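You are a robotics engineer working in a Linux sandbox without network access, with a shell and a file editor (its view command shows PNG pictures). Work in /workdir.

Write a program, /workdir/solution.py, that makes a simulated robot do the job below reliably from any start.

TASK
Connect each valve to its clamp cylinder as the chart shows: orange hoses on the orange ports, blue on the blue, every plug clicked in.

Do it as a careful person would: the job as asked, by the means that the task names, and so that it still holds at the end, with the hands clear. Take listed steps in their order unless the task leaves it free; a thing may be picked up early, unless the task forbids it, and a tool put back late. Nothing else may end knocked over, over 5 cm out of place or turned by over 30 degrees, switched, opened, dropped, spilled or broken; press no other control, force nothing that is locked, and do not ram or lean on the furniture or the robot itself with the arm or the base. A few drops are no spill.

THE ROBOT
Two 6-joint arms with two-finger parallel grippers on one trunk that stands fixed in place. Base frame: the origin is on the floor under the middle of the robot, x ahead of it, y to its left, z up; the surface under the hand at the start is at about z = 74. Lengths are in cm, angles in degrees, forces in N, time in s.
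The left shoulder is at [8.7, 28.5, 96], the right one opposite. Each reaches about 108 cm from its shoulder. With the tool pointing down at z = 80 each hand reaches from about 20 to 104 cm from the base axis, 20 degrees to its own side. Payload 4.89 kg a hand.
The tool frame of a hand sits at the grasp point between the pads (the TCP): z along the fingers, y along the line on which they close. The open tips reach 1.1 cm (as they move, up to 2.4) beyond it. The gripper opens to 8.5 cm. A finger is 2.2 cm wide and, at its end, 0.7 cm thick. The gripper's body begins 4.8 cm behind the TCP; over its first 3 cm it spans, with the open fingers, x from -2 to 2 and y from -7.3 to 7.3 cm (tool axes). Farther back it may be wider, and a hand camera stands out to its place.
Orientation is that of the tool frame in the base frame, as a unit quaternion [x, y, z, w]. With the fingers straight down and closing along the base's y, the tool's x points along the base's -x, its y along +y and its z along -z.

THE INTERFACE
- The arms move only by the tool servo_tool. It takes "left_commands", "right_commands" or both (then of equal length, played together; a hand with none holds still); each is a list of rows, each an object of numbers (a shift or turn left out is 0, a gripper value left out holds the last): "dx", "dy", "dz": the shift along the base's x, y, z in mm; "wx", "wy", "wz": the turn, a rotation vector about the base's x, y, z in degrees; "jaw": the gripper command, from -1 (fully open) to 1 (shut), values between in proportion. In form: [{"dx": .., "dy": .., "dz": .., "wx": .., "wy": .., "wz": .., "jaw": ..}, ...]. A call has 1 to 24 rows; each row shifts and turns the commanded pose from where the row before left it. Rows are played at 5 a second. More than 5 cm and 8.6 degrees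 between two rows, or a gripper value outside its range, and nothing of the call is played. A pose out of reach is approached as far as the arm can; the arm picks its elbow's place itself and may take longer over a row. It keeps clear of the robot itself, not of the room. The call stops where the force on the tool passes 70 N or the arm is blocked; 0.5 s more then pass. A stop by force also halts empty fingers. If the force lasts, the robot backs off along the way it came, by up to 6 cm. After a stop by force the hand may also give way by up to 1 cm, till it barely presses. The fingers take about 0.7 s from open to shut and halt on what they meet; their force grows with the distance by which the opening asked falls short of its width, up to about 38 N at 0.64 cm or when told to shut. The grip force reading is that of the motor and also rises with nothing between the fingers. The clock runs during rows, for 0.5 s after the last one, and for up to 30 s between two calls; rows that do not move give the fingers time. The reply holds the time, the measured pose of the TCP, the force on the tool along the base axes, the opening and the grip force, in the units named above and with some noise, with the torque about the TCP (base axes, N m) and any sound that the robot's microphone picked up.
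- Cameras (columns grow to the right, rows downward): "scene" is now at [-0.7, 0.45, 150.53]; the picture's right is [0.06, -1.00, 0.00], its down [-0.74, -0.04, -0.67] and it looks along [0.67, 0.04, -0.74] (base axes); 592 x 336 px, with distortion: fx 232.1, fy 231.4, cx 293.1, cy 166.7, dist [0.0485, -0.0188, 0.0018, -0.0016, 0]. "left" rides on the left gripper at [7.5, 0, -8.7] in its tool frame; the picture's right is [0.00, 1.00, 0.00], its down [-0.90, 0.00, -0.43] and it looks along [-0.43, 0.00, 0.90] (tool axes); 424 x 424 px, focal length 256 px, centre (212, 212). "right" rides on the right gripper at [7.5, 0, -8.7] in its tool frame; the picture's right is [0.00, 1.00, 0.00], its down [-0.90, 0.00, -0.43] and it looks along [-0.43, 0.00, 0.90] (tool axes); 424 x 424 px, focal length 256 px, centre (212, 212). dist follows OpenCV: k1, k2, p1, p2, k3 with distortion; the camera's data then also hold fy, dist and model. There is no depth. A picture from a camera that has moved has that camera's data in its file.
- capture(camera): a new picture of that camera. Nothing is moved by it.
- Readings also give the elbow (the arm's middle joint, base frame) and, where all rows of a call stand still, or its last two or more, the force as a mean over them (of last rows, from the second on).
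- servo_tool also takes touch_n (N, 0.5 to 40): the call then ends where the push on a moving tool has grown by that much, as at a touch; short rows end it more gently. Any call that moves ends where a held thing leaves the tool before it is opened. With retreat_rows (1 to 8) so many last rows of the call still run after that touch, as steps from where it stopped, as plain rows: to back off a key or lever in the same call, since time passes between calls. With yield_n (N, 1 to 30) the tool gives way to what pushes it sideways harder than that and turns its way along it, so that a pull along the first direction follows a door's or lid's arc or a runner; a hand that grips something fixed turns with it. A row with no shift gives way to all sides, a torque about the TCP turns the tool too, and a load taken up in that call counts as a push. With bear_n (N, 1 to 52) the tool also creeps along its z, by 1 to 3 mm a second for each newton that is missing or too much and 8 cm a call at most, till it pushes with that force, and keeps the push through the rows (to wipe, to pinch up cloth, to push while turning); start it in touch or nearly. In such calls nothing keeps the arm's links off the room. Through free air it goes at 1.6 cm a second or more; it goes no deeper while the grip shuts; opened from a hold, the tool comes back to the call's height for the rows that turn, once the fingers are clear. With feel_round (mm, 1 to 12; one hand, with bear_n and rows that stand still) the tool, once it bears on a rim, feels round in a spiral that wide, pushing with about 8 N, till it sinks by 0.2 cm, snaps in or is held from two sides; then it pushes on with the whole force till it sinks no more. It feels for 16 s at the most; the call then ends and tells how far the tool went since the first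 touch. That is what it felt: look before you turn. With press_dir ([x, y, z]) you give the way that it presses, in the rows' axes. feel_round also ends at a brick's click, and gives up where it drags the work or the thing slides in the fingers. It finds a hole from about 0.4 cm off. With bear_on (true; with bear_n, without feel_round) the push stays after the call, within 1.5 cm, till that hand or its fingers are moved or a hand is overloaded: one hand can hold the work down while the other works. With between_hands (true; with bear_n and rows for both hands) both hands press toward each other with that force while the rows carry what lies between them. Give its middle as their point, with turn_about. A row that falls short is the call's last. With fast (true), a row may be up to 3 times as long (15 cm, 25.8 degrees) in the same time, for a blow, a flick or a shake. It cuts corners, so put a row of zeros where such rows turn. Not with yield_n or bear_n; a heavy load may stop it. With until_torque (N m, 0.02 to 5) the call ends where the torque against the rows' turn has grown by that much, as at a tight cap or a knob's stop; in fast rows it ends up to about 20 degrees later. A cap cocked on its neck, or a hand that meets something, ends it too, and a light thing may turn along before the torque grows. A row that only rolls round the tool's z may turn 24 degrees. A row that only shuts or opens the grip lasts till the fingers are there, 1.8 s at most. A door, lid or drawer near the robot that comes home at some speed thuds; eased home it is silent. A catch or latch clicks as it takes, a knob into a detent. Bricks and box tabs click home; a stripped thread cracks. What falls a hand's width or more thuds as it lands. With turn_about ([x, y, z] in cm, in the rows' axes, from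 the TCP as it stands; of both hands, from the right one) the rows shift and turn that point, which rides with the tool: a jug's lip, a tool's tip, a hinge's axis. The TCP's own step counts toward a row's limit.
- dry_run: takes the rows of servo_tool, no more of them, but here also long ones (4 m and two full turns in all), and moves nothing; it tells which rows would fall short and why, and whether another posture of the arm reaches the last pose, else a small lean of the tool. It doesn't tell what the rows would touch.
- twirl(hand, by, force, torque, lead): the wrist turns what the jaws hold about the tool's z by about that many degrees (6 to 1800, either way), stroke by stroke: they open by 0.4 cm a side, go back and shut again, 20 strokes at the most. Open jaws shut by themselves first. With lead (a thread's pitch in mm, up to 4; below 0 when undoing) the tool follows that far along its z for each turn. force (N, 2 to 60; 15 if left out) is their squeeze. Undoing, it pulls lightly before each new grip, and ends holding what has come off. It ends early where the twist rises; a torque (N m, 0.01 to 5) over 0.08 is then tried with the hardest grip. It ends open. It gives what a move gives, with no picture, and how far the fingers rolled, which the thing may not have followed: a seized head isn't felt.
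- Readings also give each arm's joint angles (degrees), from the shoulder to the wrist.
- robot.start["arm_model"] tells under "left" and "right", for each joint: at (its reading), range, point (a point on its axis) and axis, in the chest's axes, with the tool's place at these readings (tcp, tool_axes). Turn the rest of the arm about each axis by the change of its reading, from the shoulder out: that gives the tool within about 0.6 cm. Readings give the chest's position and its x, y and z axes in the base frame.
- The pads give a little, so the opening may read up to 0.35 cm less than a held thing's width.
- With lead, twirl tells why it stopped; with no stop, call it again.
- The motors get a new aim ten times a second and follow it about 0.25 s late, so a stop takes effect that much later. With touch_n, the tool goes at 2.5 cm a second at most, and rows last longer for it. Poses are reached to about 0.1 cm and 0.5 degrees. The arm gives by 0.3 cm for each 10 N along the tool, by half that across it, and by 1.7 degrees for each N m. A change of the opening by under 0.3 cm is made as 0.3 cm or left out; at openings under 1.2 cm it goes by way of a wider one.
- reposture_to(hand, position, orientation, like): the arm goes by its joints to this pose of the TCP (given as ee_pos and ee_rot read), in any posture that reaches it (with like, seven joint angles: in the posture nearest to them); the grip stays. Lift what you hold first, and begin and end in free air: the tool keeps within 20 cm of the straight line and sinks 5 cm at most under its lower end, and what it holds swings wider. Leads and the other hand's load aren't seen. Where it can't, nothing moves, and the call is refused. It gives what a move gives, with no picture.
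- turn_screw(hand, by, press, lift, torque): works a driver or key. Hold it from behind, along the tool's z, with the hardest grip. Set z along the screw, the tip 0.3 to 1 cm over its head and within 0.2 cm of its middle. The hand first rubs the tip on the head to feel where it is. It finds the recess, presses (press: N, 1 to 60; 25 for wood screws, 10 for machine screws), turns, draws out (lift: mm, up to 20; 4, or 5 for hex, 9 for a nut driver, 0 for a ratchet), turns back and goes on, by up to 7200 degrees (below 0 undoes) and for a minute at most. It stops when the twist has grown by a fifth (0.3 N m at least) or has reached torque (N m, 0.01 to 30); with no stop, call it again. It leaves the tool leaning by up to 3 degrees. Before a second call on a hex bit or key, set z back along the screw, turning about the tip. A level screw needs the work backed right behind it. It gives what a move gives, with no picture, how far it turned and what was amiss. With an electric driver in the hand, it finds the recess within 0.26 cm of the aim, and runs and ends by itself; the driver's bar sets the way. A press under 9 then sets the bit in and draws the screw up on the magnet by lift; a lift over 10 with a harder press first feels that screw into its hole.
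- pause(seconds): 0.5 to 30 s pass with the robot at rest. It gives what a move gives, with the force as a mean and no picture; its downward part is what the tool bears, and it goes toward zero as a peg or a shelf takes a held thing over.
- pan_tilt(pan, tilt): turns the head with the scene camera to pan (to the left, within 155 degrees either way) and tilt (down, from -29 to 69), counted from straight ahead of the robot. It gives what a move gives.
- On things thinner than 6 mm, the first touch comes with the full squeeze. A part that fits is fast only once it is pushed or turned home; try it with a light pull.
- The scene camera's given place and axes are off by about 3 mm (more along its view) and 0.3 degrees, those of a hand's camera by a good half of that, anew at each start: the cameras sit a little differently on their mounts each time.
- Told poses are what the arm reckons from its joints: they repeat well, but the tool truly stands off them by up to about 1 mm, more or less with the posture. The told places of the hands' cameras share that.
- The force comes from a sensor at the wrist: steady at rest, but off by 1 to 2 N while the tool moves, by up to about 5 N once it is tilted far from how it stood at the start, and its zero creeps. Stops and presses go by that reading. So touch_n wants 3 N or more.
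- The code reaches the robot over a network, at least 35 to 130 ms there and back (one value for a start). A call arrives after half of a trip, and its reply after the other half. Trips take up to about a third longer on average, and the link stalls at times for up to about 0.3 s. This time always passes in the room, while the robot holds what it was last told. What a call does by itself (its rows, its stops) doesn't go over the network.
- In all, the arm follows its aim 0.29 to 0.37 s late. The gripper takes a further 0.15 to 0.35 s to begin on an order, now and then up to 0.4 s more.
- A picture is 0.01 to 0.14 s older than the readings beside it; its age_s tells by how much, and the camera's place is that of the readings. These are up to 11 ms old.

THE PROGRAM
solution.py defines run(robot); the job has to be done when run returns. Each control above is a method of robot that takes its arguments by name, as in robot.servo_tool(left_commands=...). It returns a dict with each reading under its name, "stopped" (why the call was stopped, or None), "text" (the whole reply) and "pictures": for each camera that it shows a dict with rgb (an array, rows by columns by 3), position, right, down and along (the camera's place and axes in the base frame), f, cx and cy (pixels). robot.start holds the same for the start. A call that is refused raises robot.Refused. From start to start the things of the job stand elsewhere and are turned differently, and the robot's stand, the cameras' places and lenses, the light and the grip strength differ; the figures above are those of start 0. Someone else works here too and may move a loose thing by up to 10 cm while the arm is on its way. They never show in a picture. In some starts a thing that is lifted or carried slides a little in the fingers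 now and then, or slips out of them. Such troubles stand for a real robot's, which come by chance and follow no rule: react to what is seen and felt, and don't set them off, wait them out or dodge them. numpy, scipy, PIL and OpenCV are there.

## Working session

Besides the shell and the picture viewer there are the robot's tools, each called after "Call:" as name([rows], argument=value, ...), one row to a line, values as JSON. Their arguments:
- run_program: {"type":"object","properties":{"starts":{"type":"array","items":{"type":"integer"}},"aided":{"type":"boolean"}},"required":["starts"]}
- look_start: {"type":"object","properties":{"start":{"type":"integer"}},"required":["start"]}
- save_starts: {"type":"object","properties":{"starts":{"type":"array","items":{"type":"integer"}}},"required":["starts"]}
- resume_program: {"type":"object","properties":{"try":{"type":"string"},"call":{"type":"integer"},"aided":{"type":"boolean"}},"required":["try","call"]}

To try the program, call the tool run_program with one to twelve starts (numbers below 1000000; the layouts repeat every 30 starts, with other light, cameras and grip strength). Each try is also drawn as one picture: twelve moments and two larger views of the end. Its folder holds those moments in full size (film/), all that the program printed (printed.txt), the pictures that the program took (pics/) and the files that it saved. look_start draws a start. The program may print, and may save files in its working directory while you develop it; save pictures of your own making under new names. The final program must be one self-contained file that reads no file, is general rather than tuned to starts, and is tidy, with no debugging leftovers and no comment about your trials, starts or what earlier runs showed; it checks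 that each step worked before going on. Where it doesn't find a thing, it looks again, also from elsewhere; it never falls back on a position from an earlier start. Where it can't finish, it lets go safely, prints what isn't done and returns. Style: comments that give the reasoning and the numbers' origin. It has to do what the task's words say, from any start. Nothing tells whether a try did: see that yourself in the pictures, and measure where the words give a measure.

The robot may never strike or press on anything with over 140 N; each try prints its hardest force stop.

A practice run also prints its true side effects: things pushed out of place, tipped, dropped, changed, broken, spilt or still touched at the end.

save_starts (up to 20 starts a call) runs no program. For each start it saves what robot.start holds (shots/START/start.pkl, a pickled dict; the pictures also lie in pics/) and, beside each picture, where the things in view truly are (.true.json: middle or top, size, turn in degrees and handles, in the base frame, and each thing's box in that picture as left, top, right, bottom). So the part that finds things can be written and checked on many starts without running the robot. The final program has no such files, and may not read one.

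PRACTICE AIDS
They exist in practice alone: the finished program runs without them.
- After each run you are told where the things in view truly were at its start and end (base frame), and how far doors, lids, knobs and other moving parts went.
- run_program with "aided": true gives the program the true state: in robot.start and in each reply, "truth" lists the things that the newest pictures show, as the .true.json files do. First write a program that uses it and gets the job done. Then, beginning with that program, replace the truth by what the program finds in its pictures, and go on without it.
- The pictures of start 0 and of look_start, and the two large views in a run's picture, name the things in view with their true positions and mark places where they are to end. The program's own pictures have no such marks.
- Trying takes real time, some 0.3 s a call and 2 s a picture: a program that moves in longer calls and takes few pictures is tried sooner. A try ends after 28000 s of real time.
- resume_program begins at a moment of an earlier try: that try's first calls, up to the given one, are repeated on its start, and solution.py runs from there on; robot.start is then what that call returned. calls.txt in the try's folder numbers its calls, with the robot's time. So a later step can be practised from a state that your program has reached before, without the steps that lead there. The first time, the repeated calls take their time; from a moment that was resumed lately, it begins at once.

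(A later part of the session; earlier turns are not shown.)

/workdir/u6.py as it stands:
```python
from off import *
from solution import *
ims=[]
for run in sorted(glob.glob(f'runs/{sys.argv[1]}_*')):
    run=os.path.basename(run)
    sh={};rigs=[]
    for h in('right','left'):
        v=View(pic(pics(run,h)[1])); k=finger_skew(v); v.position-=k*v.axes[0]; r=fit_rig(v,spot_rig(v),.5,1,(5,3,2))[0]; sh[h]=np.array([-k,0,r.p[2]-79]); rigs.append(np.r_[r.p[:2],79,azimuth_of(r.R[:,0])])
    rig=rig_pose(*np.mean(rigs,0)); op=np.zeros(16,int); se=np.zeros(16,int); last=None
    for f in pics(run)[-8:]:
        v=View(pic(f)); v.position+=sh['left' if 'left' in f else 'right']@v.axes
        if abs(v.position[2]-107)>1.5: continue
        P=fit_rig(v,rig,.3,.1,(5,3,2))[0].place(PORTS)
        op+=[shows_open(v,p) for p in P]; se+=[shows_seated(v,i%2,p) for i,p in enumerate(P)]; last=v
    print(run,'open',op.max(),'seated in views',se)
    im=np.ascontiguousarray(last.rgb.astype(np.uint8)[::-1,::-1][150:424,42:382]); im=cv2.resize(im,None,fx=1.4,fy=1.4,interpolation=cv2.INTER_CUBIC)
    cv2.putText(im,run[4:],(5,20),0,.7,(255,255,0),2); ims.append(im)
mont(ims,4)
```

View /workdir/v/a.png

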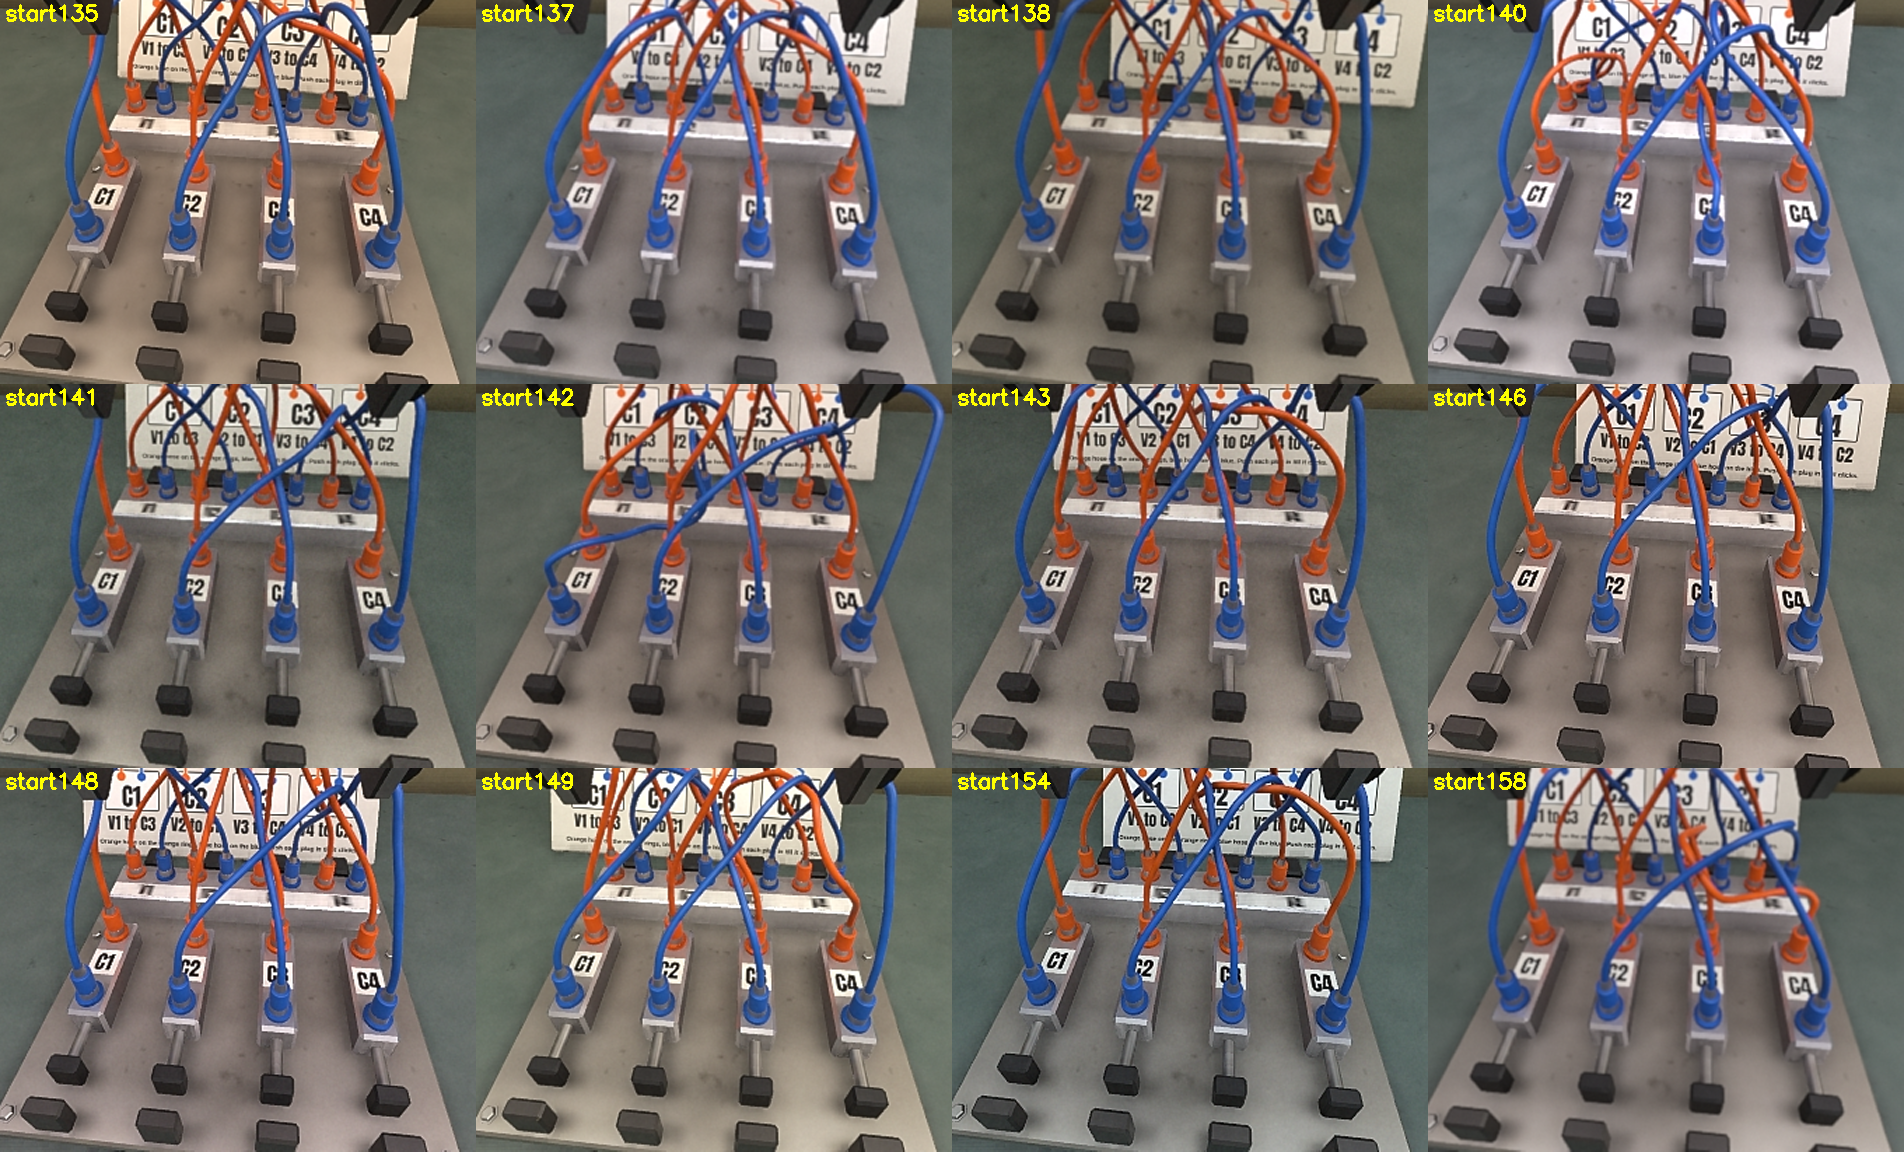

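Call:
run_program(starts=[150,151,152,153,156,157,159,160,162,164,166,175])

```text
start 150: the program ran to its end; ended at 880 s after 462 calls; force stops 0; side effects: none; picture: runs/055_start150/film.png
truly, at the start (base frame, cm): orange air hose middle [49.6, -29.5, 74.4]; orange hose plug middle [48.0, -18.4, 74.8], turned -4.0 degrees; orange hose plug middle [52.6, -18.7, 74.8], turned -4.0 degrees; blue air hose middle [52.2, 34.0, 74.4]; blue hose plug middle [44.2, 26.2, 74.8], turned 146.0 degrees; blue hose plug middle [48.0, 23.6, 74.8], turned 146.0 degrees; orange air hose middle [64.0, 37.4, 74.6]; orange hose plug middle [58.2, 27.7, 74.8], turned 160.0 degrees; orange hose plug middle [62.2, 26.4, 74.8], turned 159.0 degrees; blue air hose middle [60.8, -27.7, 74.4]; blue hose plug middle [57.6, -17.0, 74.8], turned 5.0 degrees; blue hose plug middle [62.1, -16.6, 74.8], turned 5.0 degrees; orange air hose middle [74.0, -28.1, 74.4]; orange hose plug middle [66.4, -19.7, 74.8], turned 30.0 degrees; orange hose plug middle [71.1, -17.2, 74.8], turned 27.0 degrees; blue air hose middle [66.7, 37.9, 74.5]
truly, at the end (base frame, cm): orange air hose middle [70.6, 8.6, 90.0]; orange hose plug middle [74.9, 17.9, 80.1], turned -149.0 degrees; orange hose plug middle [65.8, 1.0, 80.1], turned 165.0 degrees; blue air hose middle [69.1, 6.8, 89.4]; blue hose plug middle [74.9, 14.3, 80.1], turned 15.0 degrees; blue hose plug middle [59.2, 1.0, 80.1], turned 62.0 degrees; orange air hose middle [70.7, 2.8, 90.5]; orange hose plug middle [65.8, 9.0, 80.1], turned 92.0 degrees; orange hose plug middle [74.9, -4.3, 80.1], turned 102.0 degrees; blue air hose middle [67.3, 12.3, 90.2]; blue hose plug middle [74.9, 6.9, 80.1], turned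 136.0 degrees; blue hose plug middle [59.2, 17.0, 80.1], turned 147.0 degrees; orange air hose middle [69.8, 13.4, 90.9]; orange hose plug middle [74.9, 10.5, 80.1], turned 135.0 degrees; orange hose plug middle [65.8, 17.0, 80.1], turned 158.0 degrees; blue air hose middle [67.7, 0.7, 89.4]
The chart shows V1 to C3, V2 to C1, V3 to C4, V4 to C2
Trouble: the plug is not where it should be
All eight hoses are on, every plug clicked in.

start 151: the program ran to its end; ended at 829 s after 451 calls; force stops 0; side effects: none; picture: runs/055_start151/film.png
truly, at the start (base frame, cm): orange air hose middle [50.1, -38.1, 74.4]; orange hose plug middle [45.2, -28.0, 74.8], turned 14.0 degrees; orange hose plug middle [49.6, -26.9, 74.8], turned 14.0 degrees; blue air hose middle [45.5, 21.0, 74.4]; blue hose plug middle [44.4, 9.8, 74.8], turned -174.0 degrees; blue hose plug middle [49.0, 10.3, 74.8], turned -174.0 degrees; orange air hose middle [59.9, 25.9, 74.4]; orange hose plug middle [60.1, 14.7, 74.8], turned -167.0 degrees; orange hose plug middle [64.6, 15.7, 74.8], turned -167.0 degrees; blue air hose middle [66.6, -36.1, 74.4]; blue hose plug middle [62.5, -25.6, 74.8], turned 10.0 degrees; blue hose plug middle [67.0, -24.8, 74.8], turned 10.0 degrees; orange air hose middle [73.7, -40.5, 74.4]; orange hose plug middle [72.3, -29.3, 74.8], turned -5.0 degrees; orange hose plug middle [76.9, -29.7, 74.8], turned -5.0 degrees; blue air hose middle [74.4, 26.5, 74.4]
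truly, at the end (base frame, cm): orange air hose middle [76.0, -7.1, 90.4]; orange hose plug middle [79.9, -14.3, 80.1], turned -179.0 degrees; orange hose plug middle [70.9, -1.0, 80.2], turned 180.0 degrees; blue air hose middle [73.5, -3.6, 89.7]; blue hose plug middle [79.9, 4.3, 80.1], turned 16.0 degrees; blue hose plug middle [64.2, -9.0, 80.1], turned 64.0 degrees; orange air hose middle [76.6, -1.3, 90.0]; orange hose plug middle [79.9, 7.9, 80.1], turned 31.0 degrees; orange hose plug middle [70.8, -9.0, 80.1], turned 77.0 degrees; blue air hose middle [71.2, -13.9, 90.3]; blue hose plug middle [79.9, -10.5, 80.1], turned -166.0 degrees; blue hose plug middle [64.2, -17.0, 80.1], turned -170.0 degrees; orange air hose middle [74.8, 3.4, 90.9]; orange hose plug middle [79.9, 0.5, 80.1], turned 134.0 degrees; orange hose plug middle [70.8, 7.0, 80.2], turned 130.0 degrees; blue air hose middle [72.3, -9.9, 89.5]
The chart shows V1 to C3, V2 to C1, V3 to C4, V4 to C2
All eight hoses are on, every plug clicked in.

start 152: the program ran to its end; ended at 1201 s after 661 calls; force stops 0; side effects: none; picture: runs/055_start152/film.png
truly, at the start (base frame, cm): orange air hose middle [54.2, -31.0, 74.4]; orange hose plug middle [52.9, -19.9, 74.8], turned -5.0 degrees; orange hose plug middle [57.5, -20.3, 74.8], turned -5.0 degrees; blue air hose middle [51.8, 34.6, 74.4]; blue hose plug middle [48.4, 23.9, 74.8], turned 174.0 degrees; blue hose plug middle [53.0, 23.4, 74.8], turned 174.0 degrees; orange air hose middle [65.7, 30.6, 74.4]; orange hose plug middle [59.6, 21.1, 74.8], turned 159.0 degrees; orange hose plug middle [63.9, 19.5, 74.8], turned 159.0 degrees; blue air hose middle [66.7, -39.1, 74.4]; blue hose plug middle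 [63.7, -28.3, 74.8], turned 4.0 degrees; blue hose plug middle [68.3, -28.0, 74.8], turned 4.0 degrees; orange air hose middle [71.7, -31.1, 74.4]; orange hose plug middle [70.5, -19.6, 74.8], turned -18.0 degrees; orange hose plug middle [74.9, -21.1, 74.8], turned -18.0 degrees; blue air hose middle [73.4, 34.7, 74.4]
truly, at the end (base frame, cm): orange air hose middle [75.4, -2.4, 90.5]; orange hose plug middle [79.9, -9.3, 80.1], turned 92.0 degrees; orange hose plug middle [70.8, 4.0, 80.1], turned -178.0 degrees; blue air hose middle [73.2, 1.6, 89.8]; blue hose plug middle [79.9, 9.3, 80.1], turned 18.0 degrees; blue hose plug middle [64.2, -4.0, 80.1], turned 64.0 degrees; orange air hose middle [76.4, 3.8, 90.1]; orange hose plug middle [79.9, 12.9, 80.1], turned 35.0 degrees; orange hose plug middle [70.8, -4.0, 80.1], turned 80.0 degrees; blue air hose middle [72.1, 7.1, 90.2]; blue hose plug middle [79.9, 1.9, 80.1], turned 134.0 degrees; blue hose plug middle [64.2, 12.0, 80.1], turned 161.0 degrees; orange air hose middle [74.3, 10.0, 90.7]; orange hose plug middle [79.9, 5.5, 80.1], turned 135.0 degrees; orange hose plug middle [70.8, 12.0, 80.1], turned 141.0 degrees; blue air hose middle [71.4, -9.1, 90.3]
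The chart shows V1 to C3, V2 to C1, V3 to C4, V4 to C2
Trouble: the plug did not click in
Trouble: the plug is not where it should be
All eight hoses are on, every plug clicked in.

start 153: the program ran to its end; ended at 834 s after 438 calls; force stops 0; side effects: none; picture: runs/055_start153/film.png
truly, at the start (base frame, cm): orange air hose middle [50.4, -38.2, 74.4]; orange hose plug middle [46.5, -27.6, 74.8], turned 9.0 degrees; orange hose plug middle [51.0, -26.9, 74.8], turned 9.0 degrees; blue air hose middle [41.0, 21.2, 74.4]; blue hose plug middle [41.1, 10.0, 74.8], turned -168.0 degrees; blue hose plug middle [45.6, 11.0, 74.8], turned -168.0 degrees; orange air hose middle [56.5, 26.8, 74.7]; orange hose plug middle [55.1, 16.2, 75.0], turned -15.0 degrees; orange hose plug middle [58.2, 16.1, 74.8], turned 16.0 degrees; blue air hose middle [60.2, -42.7, 74.4]; blue hose plug middle [59.1, -31.5, 74.8], turned -6.0 degrees; blue hose plug middle [63.7, -32.0, 74.8], turned -6.0 degrees; orange air hose middle [70.9, -39.0, 74.4]; orange hose plug middle [67.6, -28.2, 74.8], turned 5.0 degrees; orange hose plug middle [72.2, -27.8, 74.8], turned 5.0 degrees; blue air hose middle [68.5, 25.8, 74.4]
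truly, at the end (base frame, cm): orange air hose middle [68.9, -11.2, 90.0]; orange hose plug middle [74.9, -6.9, 80.1], turned -150.0 degrees; orange hose plug middle [65.8, -17.0, 80.1], turned -109.0 degrees; blue air hose middle [67.0, 1.9, 90.2]; blue hose plug middle [59.2, 7.0, 80.1], turned 138.0 degrees; blue hose plug middle [74.9, -3.1, 80.1], turned 135.0 degrees; orange air hose middle [70.1, -7.5, 90.6]; orange hose plug middle [74.9, -14.2, 80.1], turned -70.0 degrees; orange hose plug middle [65.8, -1.0, 80.1], turned -71.0 degrees; blue air hose middle [67.4, -9.5, 89.5]; blue hose plug middle [74.9, -17.9, 80.1], turned 150.0 degrees; blue hose plug middle [59.2, -1.0, 80.1], turned 161.0 degrees; orange air hose middle [69.2, 2.5, 90.6]; orange hose plug middle [74.9, 0.5, 80.1], turned 135.0 degrees; orange hose plug middle [65.8, 7.0, 80.1], turned 158.0 degrees; blue air hose middle [68.3, -3.2, 89.8]
The chart shows V1 to C3, V2 to C1, V3 to C4, V4 to C2
All eight hoses are on, every plug clicked in.

start 156: the program ran to its end; ended at 1042 s after 584 calls; force stops 0; side effects: none; picture: runs/055_start156/film.png
truly, at the start (base frame, cm): orange air hose middle [53.5, -32.0, 74.4]; orange hose plug middle [48.1, -22.1, 74.8], turned 16.0 degrees; orange hose plug middle [52.5, -20.8, 74.8], turned 17.0 degrees; blue air hose middle [54.4, 25.1, 74.6]; blue hose plug middle [46.9, 16.7, 74.8], turned 152.0 degrees; blue hose plug middle [51.0, 14.5, 74.8], turned 152.0 degrees; orange air hose middle [59.8, 32.1, 74.4]; orange hose plug middle [54.3, 22.4, 74.8], turned 162.0 degrees; orange hose plug middle [58.7, 21.0, 74.8], turned 162.0 degrees; blue air hose middle [64.2, -34.0, 74.4]; blue hose plug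 middle [64.1, -22.8, 74.8], turned -11.0 degrees; blue hose plug middle [68.6, -23.7, 74.8], turned -11.0 degrees; orange air hose middle [73.9, -31.0, 74.4]; orange hose plug middle [73.0, -19.8, 74.8], turned -8.0 degrees; orange hose plug middle [77.6, -20.4, 74.8], turned -7.0 degrees; blue air hose middle [70.1, 32.0, 74.4]
truly, at the end (base frame, cm): orange air hose middle [75.5, 8.8, 91.0]; orange hose plug middle [79.9, 5.5, 80.1], turned 165.0 degrees; orange hose plug middle [70.8, 12.0, 80.2], turned 133.0 degrees; blue air hose middle [72.8, 1.2, 89.8]; blue hose plug middle [79.9, 9.2, 80.2], turned 46.0 degrees; blue hose plug middle [64.2, -4.0, 80.1], turned 25.0 degrees; orange air hose middle [74.7, -4.8, 90.2]; orange hose plug middle [79.9, -1.9, 80.1], turned 15.0 degrees; orange hose plug middle [70.8, -12.0, 80.1], turned 74.0 degrees; blue air hose middle [70.7, -7.7, 90.1]; blue hose plug middle [79.9, -5.5, 80.1], turned -146.0 degrees; blue hose plug middle [64.2, -12.0, 80.1], turned -150.0 degrees; orange air hose middle [75.4, -2.3, 90.5]; orange hose plug middle [79.9, -9.3, 80.1], turned 90.0 degrees; orange hose plug middle [70.8, 4.0, 80.1], turned 178.0 degrees; blue air hose middle [72.0, -4.4, 89.5]
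The chart shows V1 to C3, V2 to C1, V3 to C4, V4 to C2
Trouble: the plug did not click in
Trouble: the plug is not where it should be
All eight hoses are on, every plug clicked in.

start 157: the program ran to its end; ended at 819 s after 429 calls; force stops 0; side effects: none; picture: runs/055_start157/film.png
truly, at the start (base frame, cm): orange air hose middle [61.8, -34.3, 74.4]; orange hose plug middle [61.8, -23.1, 74.8], turned -12.0 degrees; orange hose plug middle [66.3, -24.0, 74.8], turned -12.0 degrees; blue air hose middle [49.0, 21.8, 74.4]; blue hose plug middle [51.9, 10.9, 74.8], turned -154.0 degrees; blue hose plug middle [56.0, 12.9, 74.8], turned -154.0 degrees; orange air hose middle [68.5, 30.1, 74.4]; orange hose plug middle [61.5, 21.3, 74.8], turned 153.0 degrees; orange hose plug middle [65.6, 19.3, 74.8], turned 153.0 degrees; blue air hose middle [76.6, -36.7, 74.4]; blue hose plug middle [72.0, -26.4, 74.8], turned 12.0 degrees; blue hose plug middle [76.5, -25.4, 74.8], turned 12.0 degrees; orange air hose middle [85.9, -38.5, 74.4]; orange hose plug middle [81.0, -28.4, 74.8], turned 15.0 degrees; orange hose plug middle [84.6, -27.5, 74.8], turned 19.0 degrees; blue air hose middle [81.5, 30.6, 74.4]
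truly, at the end (base frame, cm): orange air hose middle [84.8, -4.8, 90.3]; orange hose plug middle [89.9, -1.9, 80.1], turned -180.0 degrees; orange hose plug middle [80.8, -12.0, 80.1], turned -107.0 degrees; blue air hose middle [82.1, 7.1, 90.2]; blue hose plug middle [74.2, 12.0, 80.1], turned 173.0 degrees; blue hose plug middle [89.9, 1.9, 80.1], turned 135.0 degrees; orange air hose middle [86.7, 3.6, 90.0]; orange hose plug middle [89.9, 12.9, 80.1], turned 30.0 degrees; orange hose plug middle [80.8, -4.0, 80.1], turned 77.0 degrees; blue air hose middle [82.0, -4.7, 89.5]; blue hose plug middle [89.9, -12.9, 80.1], turned 151.0 degrees; blue hose plug middle [74.2, 4.0, 80.1], turned 167.0 degrees; orange air hose middle [84.8, 8.6, 90.9]; orange hose plug middle [89.9, 5.5, 80.1], turned 135.0 degrees; orange hose plug middle [80.8, 12.0, 80.1], turned 129.0 degrees; blue air hose middle [83.5, 1.4, 89.7]
The chart shows V1 to C3, V2 to C1, V3 to C4, V4 to C2
All eight hoses are on, every plug clicked in.

start 159: the program ran to its end; ended at 957 s after 507 calls; force stops 0; side effects: none; picture: runs/055_start159/film.png
truly, at the start (base frame, cm): orange air hose middle [40.8, -14.1, 74.4]; orange hose plug middle [45.3, -3.8, 74.8], turned -35.0 degrees; orange hose plug middle [49.0, -6.5, 74.8], turned -35.0 degrees; blue air hose middle [57.8, 45.0, 74.4]; blue hose plug middle [50.7, 36.3, 74.8], turned 152.0 degrees; blue hose plug middle [54.7, 34.2, 74.8], turned 152.0 degrees; orange air hose middle [68.2, 43.0, 74.4]; orange hose plug middle [63.3, 32.8, 74.8], turned 166.0 degrees; orange hose plug middle [67.8, 31.7, 74.8], turned 166.0 degrees; blue air hose middle [58.9, -24.3, 74.4]; blue hose plug middle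 [57.3, -13.2, 74.8], turned -3.0 degrees; blue hose plug middle [61.9, -13.4, 74.8], turned -3.0 degrees; orange air hose middle [61.0, -26.4, 74.8]; orange hose plug middle [64.1, -15.8, 75.0], turned 171.0 degrees; orange hose plug middle [66.5, -17.5, 74.8], turned 140.0 degrees; blue air hose middle [76.4, 49.1, 74.4]
truly, at the end (base frame, cm): orange air hose middle [74.9, 16.5, 90.2]; orange hose plug middle [79.9, 15.5, 80.1], turned 135.0 degrees; orange hose plug middle [70.8, 22.0, 80.1], turned 132.0 degrees; blue air hose middle [72.1, 15.3, 89.8]; blue hose plug middle [79.9, 11.9, 80.1], turned -50.0 degrees; blue hose plug middle [64.2, 22.0, 80.1], turned 30.0 degrees; orange air hose middle [74.4, 5.0, 89.9]; orange hose plug middle [79.9, 8.1, 80.1], turned 11.0 degrees; orange hose plug middle [70.8, -2.0, 80.1], turned 75.0 degrees; blue air hose middle [72.0, 5.7, 89.5]; blue hose plug middle [64.2, 14.0, 80.1], turned -1.0 degrees; blue hose plug middle [79.9, -2.9, 80.1], turned -30.0 degrees; orange air hose middle [73.8, 6.9, 90.3]; orange hose plug middle [70.8, 14.0, 80.1], turned 0.0 degrees; orange hose plug middle [79.9, 0.7, 80.1], turned 1.0 degrees; blue air hose middle [71.4, 1.7, 90.3]
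The chart shows V1 to C3, V2 to C1, V3 to C4, V4 to C2
All eight hoses are on, every plug clicked in.

start 160: the program ran to its end; ended at 824 s after 443 calls; force stops 0; side effects: none; picture: runs/055_start160/film.png
truly, at the start (base frame, cm): orange air hose middle [50.6, -33.0, 74.4]; orange hose plug middle [43.8, -24.1, 74.8], turned 25.0 degrees; orange hose plug middle [47.9, -22.0, 74.8], turned 27.0 degrees; blue air hose middle [49.4, 25.8, 74.4]; blue hose plug middle [49.1, 14.6, 74.8], turned -170.0 degrees; blue hose plug middle [53.6, 15.4, 74.8], turned -170.0 degrees; orange air hose middle [56.2, 32.6, 74.7]; orange hose plug middle [56.9, 22.0, 75.0], turned -4.0 degrees; orange hose plug middle [60.3, 22.5, 74.8], turned 29.0 degrees; blue air hose middle [60.5, -38.9, 74.4]; blue hose plug middle [57.5, -27.9, 74.8], turned 4.0 degrees; blue hose plug middle [62.6, -27.9, 74.8], turned 2.0 degrees; orange air hose middle [69.2, -42.6, 74.4]; orange hose plug middle [67.0, -31.7, 74.8], turned -1.0 degrees; orange hose plug middle [71.6, -31.6, 74.8], turned -2.0 degrees; blue air hose middle [70.8, 27.1, 74.4]
truly, at the end (base frame, cm): orange air hose middle [69.8, -10.6, 90.6]; orange hose plug middle [74.9, -6.9, 80.1], turned -150.0 degrees; orange hose plug middle [65.8, -17.0, 80.1], turned -106.0 degrees; blue air hose middle [69.6, -4.0, 88.7]; blue hose plug middle [74.9, 4.3, 80.1], turned 16.0 degrees; blue hose plug middle [59.2, -9.0, 80.1], turned 104.0 degrees; orange air hose middle [70.5, -7.6, 90.5]; orange hose plug middle [74.9, -14.3, 80.1], turned -72.0 degrees; orange hose plug middle [65.8, -1.0, 80.1], turned -69.0 degrees; blue air hose middle [66.3, -14.3, 90.3]; blue hose plug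 middle [74.9, -10.5, 80.1], turned -164.0 degrees; blue hose plug middle [59.2, -17.0, 80.1], turned -165.0 degrees; orange air hose middle [70.0, 3.6, 91.0]; orange hose plug middle [74.9, 0.5, 80.2], turned 135.0 degrees; orange hose plug middle [65.8, 7.0, 80.1], turned 158.0 degrees; blue air hose middle [66.9, -10.4, 89.2]
The chart shows V1 to C3, V2 to C1, V3 to C4, V4 to C2
All eight hoses are on, every plug clicked in.

start 162: the program ran to its end; ended at 1081 s after 608 calls; force stops 0; side effects: none; picture: runs/055_start162/film.png
truly, at the start (base frame, cm): orange air hose middle [51.9, -42.1, 74.4]; orange hose plug middle [46.8, -32.0, 74.8], turned 15.0 degrees; orange hose plug middle [51.2, -30.8, 74.8], turned 15.0 degrees; blue air hose middle [38.1, 16.1, 74.4]; blue hose plug middle [36.2, 5.0, 74.8], turned -178.0 degrees; blue hose plug middle [40.8, 5.2, 74.8], turned -178.0 degrees; orange air hose middle [64.1, 19.2, 74.9]; orange hose plug middle [56.1, 11.7, 74.8], turned 144.0 degrees; orange hose plug middle [58.0, 9.9, 74.8], turned 136.0 degrees; blue air hose middle [59.8, -47.5, 74.8]; blue hose plug middle [57.0, -37.2, 75.0], turned -157.0 degrees; blue hose plug middle [59.7, -36.7, 74.8], turned 173.0 degrees; orange air hose middle [69.5, -44.0, 74.4]; orange hose plug middle [70.4, -32.7, 74.8], turned -16.0 degrees; orange hose plug middle [74.4, -34.0, 74.8], turned -13.0 degrees; blue air hose middle [67.0, 22.5, 74.4]
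truly, at the end (base frame, cm): orange air hose middle [69.6, -2.1, 90.8]; orange hose plug middle [74.9, -4.5, 80.1], turned 135.0 degrees; orange hose plug middle [65.8, 2.0, 80.1], turned 132.0 degrees; blue air hose middle [67.1, -2.6, 90.3]; blue hose plug middle [59.2, 2.0, 80.1], turned 153.0 degrees; blue hose plug middle [74.8, -8.1, 80.2], turned 136.0 degrees; orange air hose middle [70.6, -12.0, 90.5]; orange hose plug middle [65.8, -6.0, 80.1], turned 151.0 degrees; orange hose plug middle [74.9, -19.3, 80.1], turned 149.0 degrees; blue air hose middle [66.9, -15.2, 89.5]; blue hose plug middle [59.3, -6.0, 80.2], turned -23.0 degrees; blue hose plug middle [74.9, -22.9, 80.1], turned -82.0 degrees; orange air hose middle [69.9, -15.3, 90.6]; orange hose plug middle [74.9, -11.9, 80.1], turned -149.0 degrees; orange hose plug middle [65.8, -22.0, 80.1], turned -110.0 degrees; blue air hose middle [66.7, -19.9, 90.3]
The chart shows V1 to C3, V2 to C1, V3 to C4, V4 to C2
Trouble: the plug did not click in
All eight hoses are on, every plug clicked in.

start 164: the program ran to its end; ended at 793 s after 440 calls; force stops 0; side effects: none; picture: runs/055_start164/film.png
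truly, at the start (base frame, cm): orange air hose middle [51.6, -25.3, 74.4]; orange hose plug middle [50.0, -14.2, 74.8], turned -4.0 degrees; orange hose plug middle [54.6, -14.5, 74.8], turned -4.0 degrees; blue air hose middle [49.9, 40.4, 74.4]; blue hose plug middle [50.0, 29.2, 74.8], turned -168.0 degrees; blue hose plug middle [54.5, 30.1, 74.8], turned -168.0 degrees; orange air hose middle [65.0, 43.5, 74.4]; orange hose plug middle [62.3, 32.5, 74.8], turned 178.0 degrees; orange hose plug middle [66.9, 32.4, 74.8], turned 178.0 degrees; blue air hose middle [60.2, -25.8, 74.4]; blue hose plug middle [58.0, -14.8, 74.8], turned -1.0 degrees; blue hose plug middle [62.6, -14.8, 74.8], turned 0.0 degrees; orange air hose middle [68.7, -26.1, 74.4]; orange hose plug middle [66.8, -15.0, 74.8], turned -2.0 degrees; orange hose plug middle [71.4, -15.1, 74.8], turned -2.0 degrees; blue air hose middle [78.4, 38.4, 74.4]
truly, at the end (base frame, cm): orange air hose middle [75.2, 14.2, 90.9]; orange hose plug middle [79.9, 10.5, 80.1], turned 135.0 degrees; orange hose plug middle [70.8, 17.0, 80.1], turned 115.0 degrees; blue air hose middle [73.4, 6.6, 89.8]; blue hose plug middle [79.9, 14.2, 80.1], turned 16.0 degrees; blue hose plug middle [64.2, 1.0, 80.1], turned 47.0 degrees; orange air hose middle [75.5, -0.7, 90.6]; orange hose plug middle [79.9, 3.1, 80.1], turned 8.0 degrees; orange hose plug middle [70.8, -7.0, 80.1], turned 76.0 degrees; blue air hose middle [71.1, -4.0, 90.3]; blue hose plug middle [79.9, -0.5, 80.1], turned -165.0 degrees; blue hose plug middle [64.2, -7.0, 80.1], turned -176.0 degrees; orange air hose middle [75.6, 3.0, 90.4]; orange hose plug middle [79.9, -4.3, 80.1], turned 180.0 degrees; orange hose plug middle [70.8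, 9.0, 80.1], turned 179.0 degrees; blue air hose middle [72.1, 0.1, 89.5]
The chart shows V1 to C3, V2 to C1, V3 to C4, V4 to C2
All eight hoses are on, every plug clicked in.

start 166: the program ran to its end; ended at 827 s after 430 calls; force stops 0; side effects: none; picture: runs/055_start166/film.png
truly, at the start (base frame, cm): orange air hose middle [57.8, -27.2, 74.4]; orange hose plug middle [55.5, -16.3, 74.8], turned 0.0 degrees; orange hose plug middle [60.1, -16.2, 74.8], turned 0.0 degrees; blue air hose middle [64.4, 33.2, 74.4]; blue hose plug middle [63.6, 22.0, 74.8], turned -172.0 degrees; blue hose plug middle [68.2, 22.6, 74.8], turned -172.0 degrees; orange air hose middle [78.7, 31.4, 74.4]; orange hose plug middle [73.3, 21.6, 74.8], turned 164.0 degrees; orange hose plug middle [77.7, 20.2, 74.8], turned 162.0 degrees; blue air hose middle [75.8, -39.0, 74.7]; blue hose plug middle [71.5, -29.0, 75.0], turned -151.0 degrees; blue hose plug middle [75.3, -28.3, 74.8], turned 177.0 degrees; orange air hose middle [83.1, -31.7, 74.4]; orange hose plug middle [82.0, -20.5, 74.8], turned -6.0 degrees; orange hose plug middle [86.5, -20.9, 74.8], turned -6.0 degrees; blue air hose middle [80.9, 36.4, 74.7]
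truly, at the end (base frame, cm): orange air hose middle [85.8, -2.0, 90.5]; orange hose plug middle [89.9, -9.3, 80.1], turned 164.0 degrees; orange hose plug middle [80.8, 4.0, 80.1], turned 174.0 degrees; blue air hose middle [83.4, 1.6, 89.8]; blue hose plug middle [89.9, 9.3, 80.1], turned 15.0 degrees; blue hose plug middle [74.2, -4.0, 80.1], turned 48.0 degrees; orange air hose middle [85.3, -5.5, 90.5]; orange hose plug middle [89.9, -1.9, 80.1], turned -3.0 degrees; orange hose plug middle [80.8, -12.0, 80.1], turned 75.0 degrees; blue air hose middle [81.8, -5.0, 89.5]; blue hose plug middle [74.2, 4.0, 80.1], turned -25.0 degrees; blue hose plug middle [89.9, -12.9, 80.1], turned -40.0 degrees; orange air hose middle [84.5, 8.2, 90.8]; orange hose plug middle [89.9, 5.5, 80.1], turned 135.0 degrees; orange hose plug middle [80.8, 12.0, 80.1], turned 134.0 degrees; blue air hose middle [81.6, 5.8, 90.1]
The chart shows V1 to C3, V2 to C1, V3 to C4, V4 to C2
All eight hoses are on, every plug clicked in.

start 175: the program ran to its end; ended at 876 s after 445 calls; force stops 0; side effects: none; picture: runs/055_start175/film.png
truly, at the start (base frame, cm): orange air hose middle [50.9, -39.0, 74.8]; orange hose plug middle [49.8, -28.3, 75.0], turned -168.0 degrees; orange hose plug middle [54.3, -28.8, 74.8], turned 156.0 degrees; blue air hose middle [47.9, 29.0, 74.4]; blue hose plug middle [49.9, 17.9, 74.8], turned -158.0 degrees; blue hose plug middle [54.1, 19.6, 74.8], turned -158.0 degrees; orange air hose middle [62.6, 31.6, 74.4]; orange hose plug middle [63.6, 20.4, 74.8], turned -163.0 degrees; orange hose plug middle [68.0, 21.7, 74.8], turned -163.0 degrees; blue air hose middle [59.3, -30.9, 74.4]; blue hose plug middle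 [58.2, -19.9, 74.8], turned -7.0 degrees; blue hose plug middle [62.8, -20.1, 74.8], turned -8.0 degrees; orange air hose middle [74.1, -33.0, 74.8]; orange hose plug middle [69.5, -22.8, 74.8], turned 13.0 degrees; orange hose plug middle [73.0, -21.9, 74.8], turned 17.0 degrees; blue air hose middle [73.7, 34.7, 74.4]
truly, at the end (base frame, cm): orange air hose middle [75.3, -2.7, 90.5]; orange hose plug middle [70.8, 4.0, 80.1], turned -10.0 degrees; orange hose plug middle [79.9, -9.3, 80.1], turned -10.0 degrees; blue air hose middle [72.6, -4.1, 89.5]; blue hose plug middle [64.3, 4.0, 80.1], turned 75.0 degrees; blue hose plug middle [79.9, -12.9, 80.1], turned 63.0 degrees; orange air hose middle [75.9, -5.8, 90.1]; orange hose plug middle [79.9, -1.9, 80.1], turned 14.0 degrees; orange hose plug middle [70.8, -12.0, 80.1], turned 75.0 degrees; blue air hose middle [72.2, 7.1, 90.2]; blue hose plug middle [79.9, 1.9, 80.1], turned 134.0 degrees; blue hose plug middle [64.2, 12.0, 80.1], turned 163.0 degrees; orange air hose middle [74.7, 8.5, 90.9]; orange hose plug middle [79.9, 5.5, 80.1], turned 136.0 degrees; orange hose plug middle [70.8, 12.0, 80.1], turned 130.0 degrees; blue air hose middle [73.5, 1.5, 89.7]
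The chart shows V1 to C3, V2 to C1, V3 to C4, V4 to C2
All eight hoses are on, every plug clicked in.
```

```bash
cd /workdir && python u6.py 055; cmp solution.py runs/055_start175/solution.py && cmp solution.py runs/052_start135/solution.py && echo same file; grep -l "did not click" runs/05[25]_*/printed.txt | wc -l; cat runs/05[25]_*/printed.txt | grep Trouble | sort | uniq -c; grep -n "^import\|^from" solution.py
```

```text
055_start150 open 0 seated in views [5 8 6 7 7 5 8 5 6 7 5 8 5 8 5 8]
055_start151 open 0 seated in views [6 6 7 6 6 4 7 4 7 6 5 5 5 6 5 5]
055_start152 open 0 seated in views [6 6 7 6 5 4 7 4 7 5 5 7 6 6 6 6]
055_start153 open 0 seated in views [7 8 6 7 7 5 7 6 6 6 5 7 5 7 6 6]
055_start156 open 0 seated in views [5 3 5 5 7 4 7 3 6 6 5 6 5 4 7 4]
055_start157 open 0 seated in views [6 5 7 6 6 6 7 3 8 6 5 7 6 7 5 6]
055_start159 open 0 seated in views [4 6 5 6 5 5 6 6 6 6 5 7 6 5 8 6]
055_start160 open 0 seated in views [6 6 6 6 5 5 7 5 7 7 6 8 6 8 6 7]
055_start162 open 0 seated in views [5 5 7 6 6 4 8 4 8 7 4 8 6 8 6 8]
055_start164 open 0 seated in views [6 5 7 6 4 6 7 4 7 8 5 8 5 7 5 8]
055_start166 open 0 seated in views [6 8 7 7 4 5 7 4 7 8 4 8 6 8 7 8]
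055_start175 open 0 seated in views [5 7 6 8 7 8 7 5 7 7 5 8 5 7 5 6]
same file
6
      1 Trouble: a move ended early: stopped in row 8 (left hand): the held thing left the tool; the commanded pose is now the measured one
      1 Trouble: the fingers shut on no plug
     23 Trouble: the plug did not click in
     12 Trouble: the plug is not where it should be
13:from collections import namedtuple
14:from contextlib import suppress
15:from itertools import combinations, islice, permutations, product
17:import cv2
18:import numpy as np
19:from scipy.spatial.transform import Rotation
20:from scipy.special import expit
```

View /workdir/v/a.png

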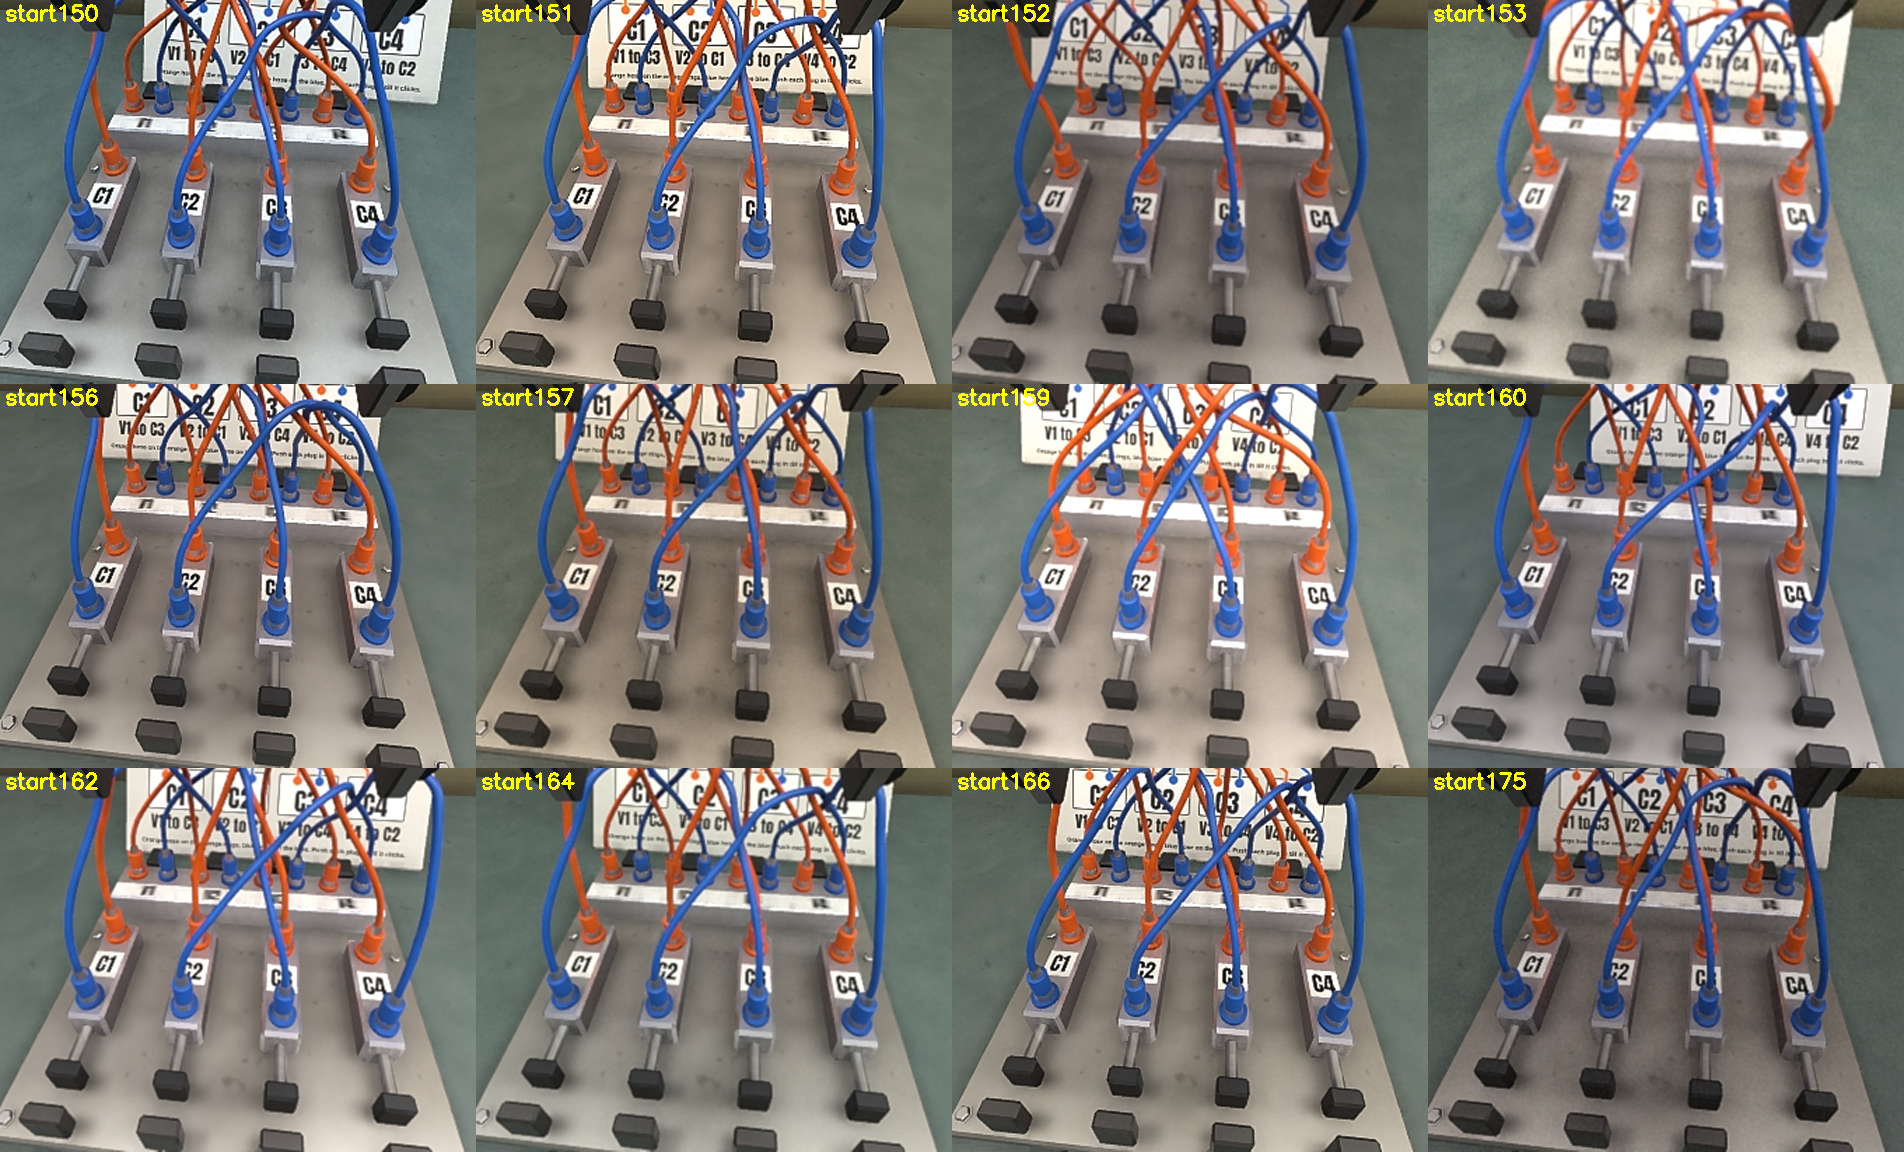

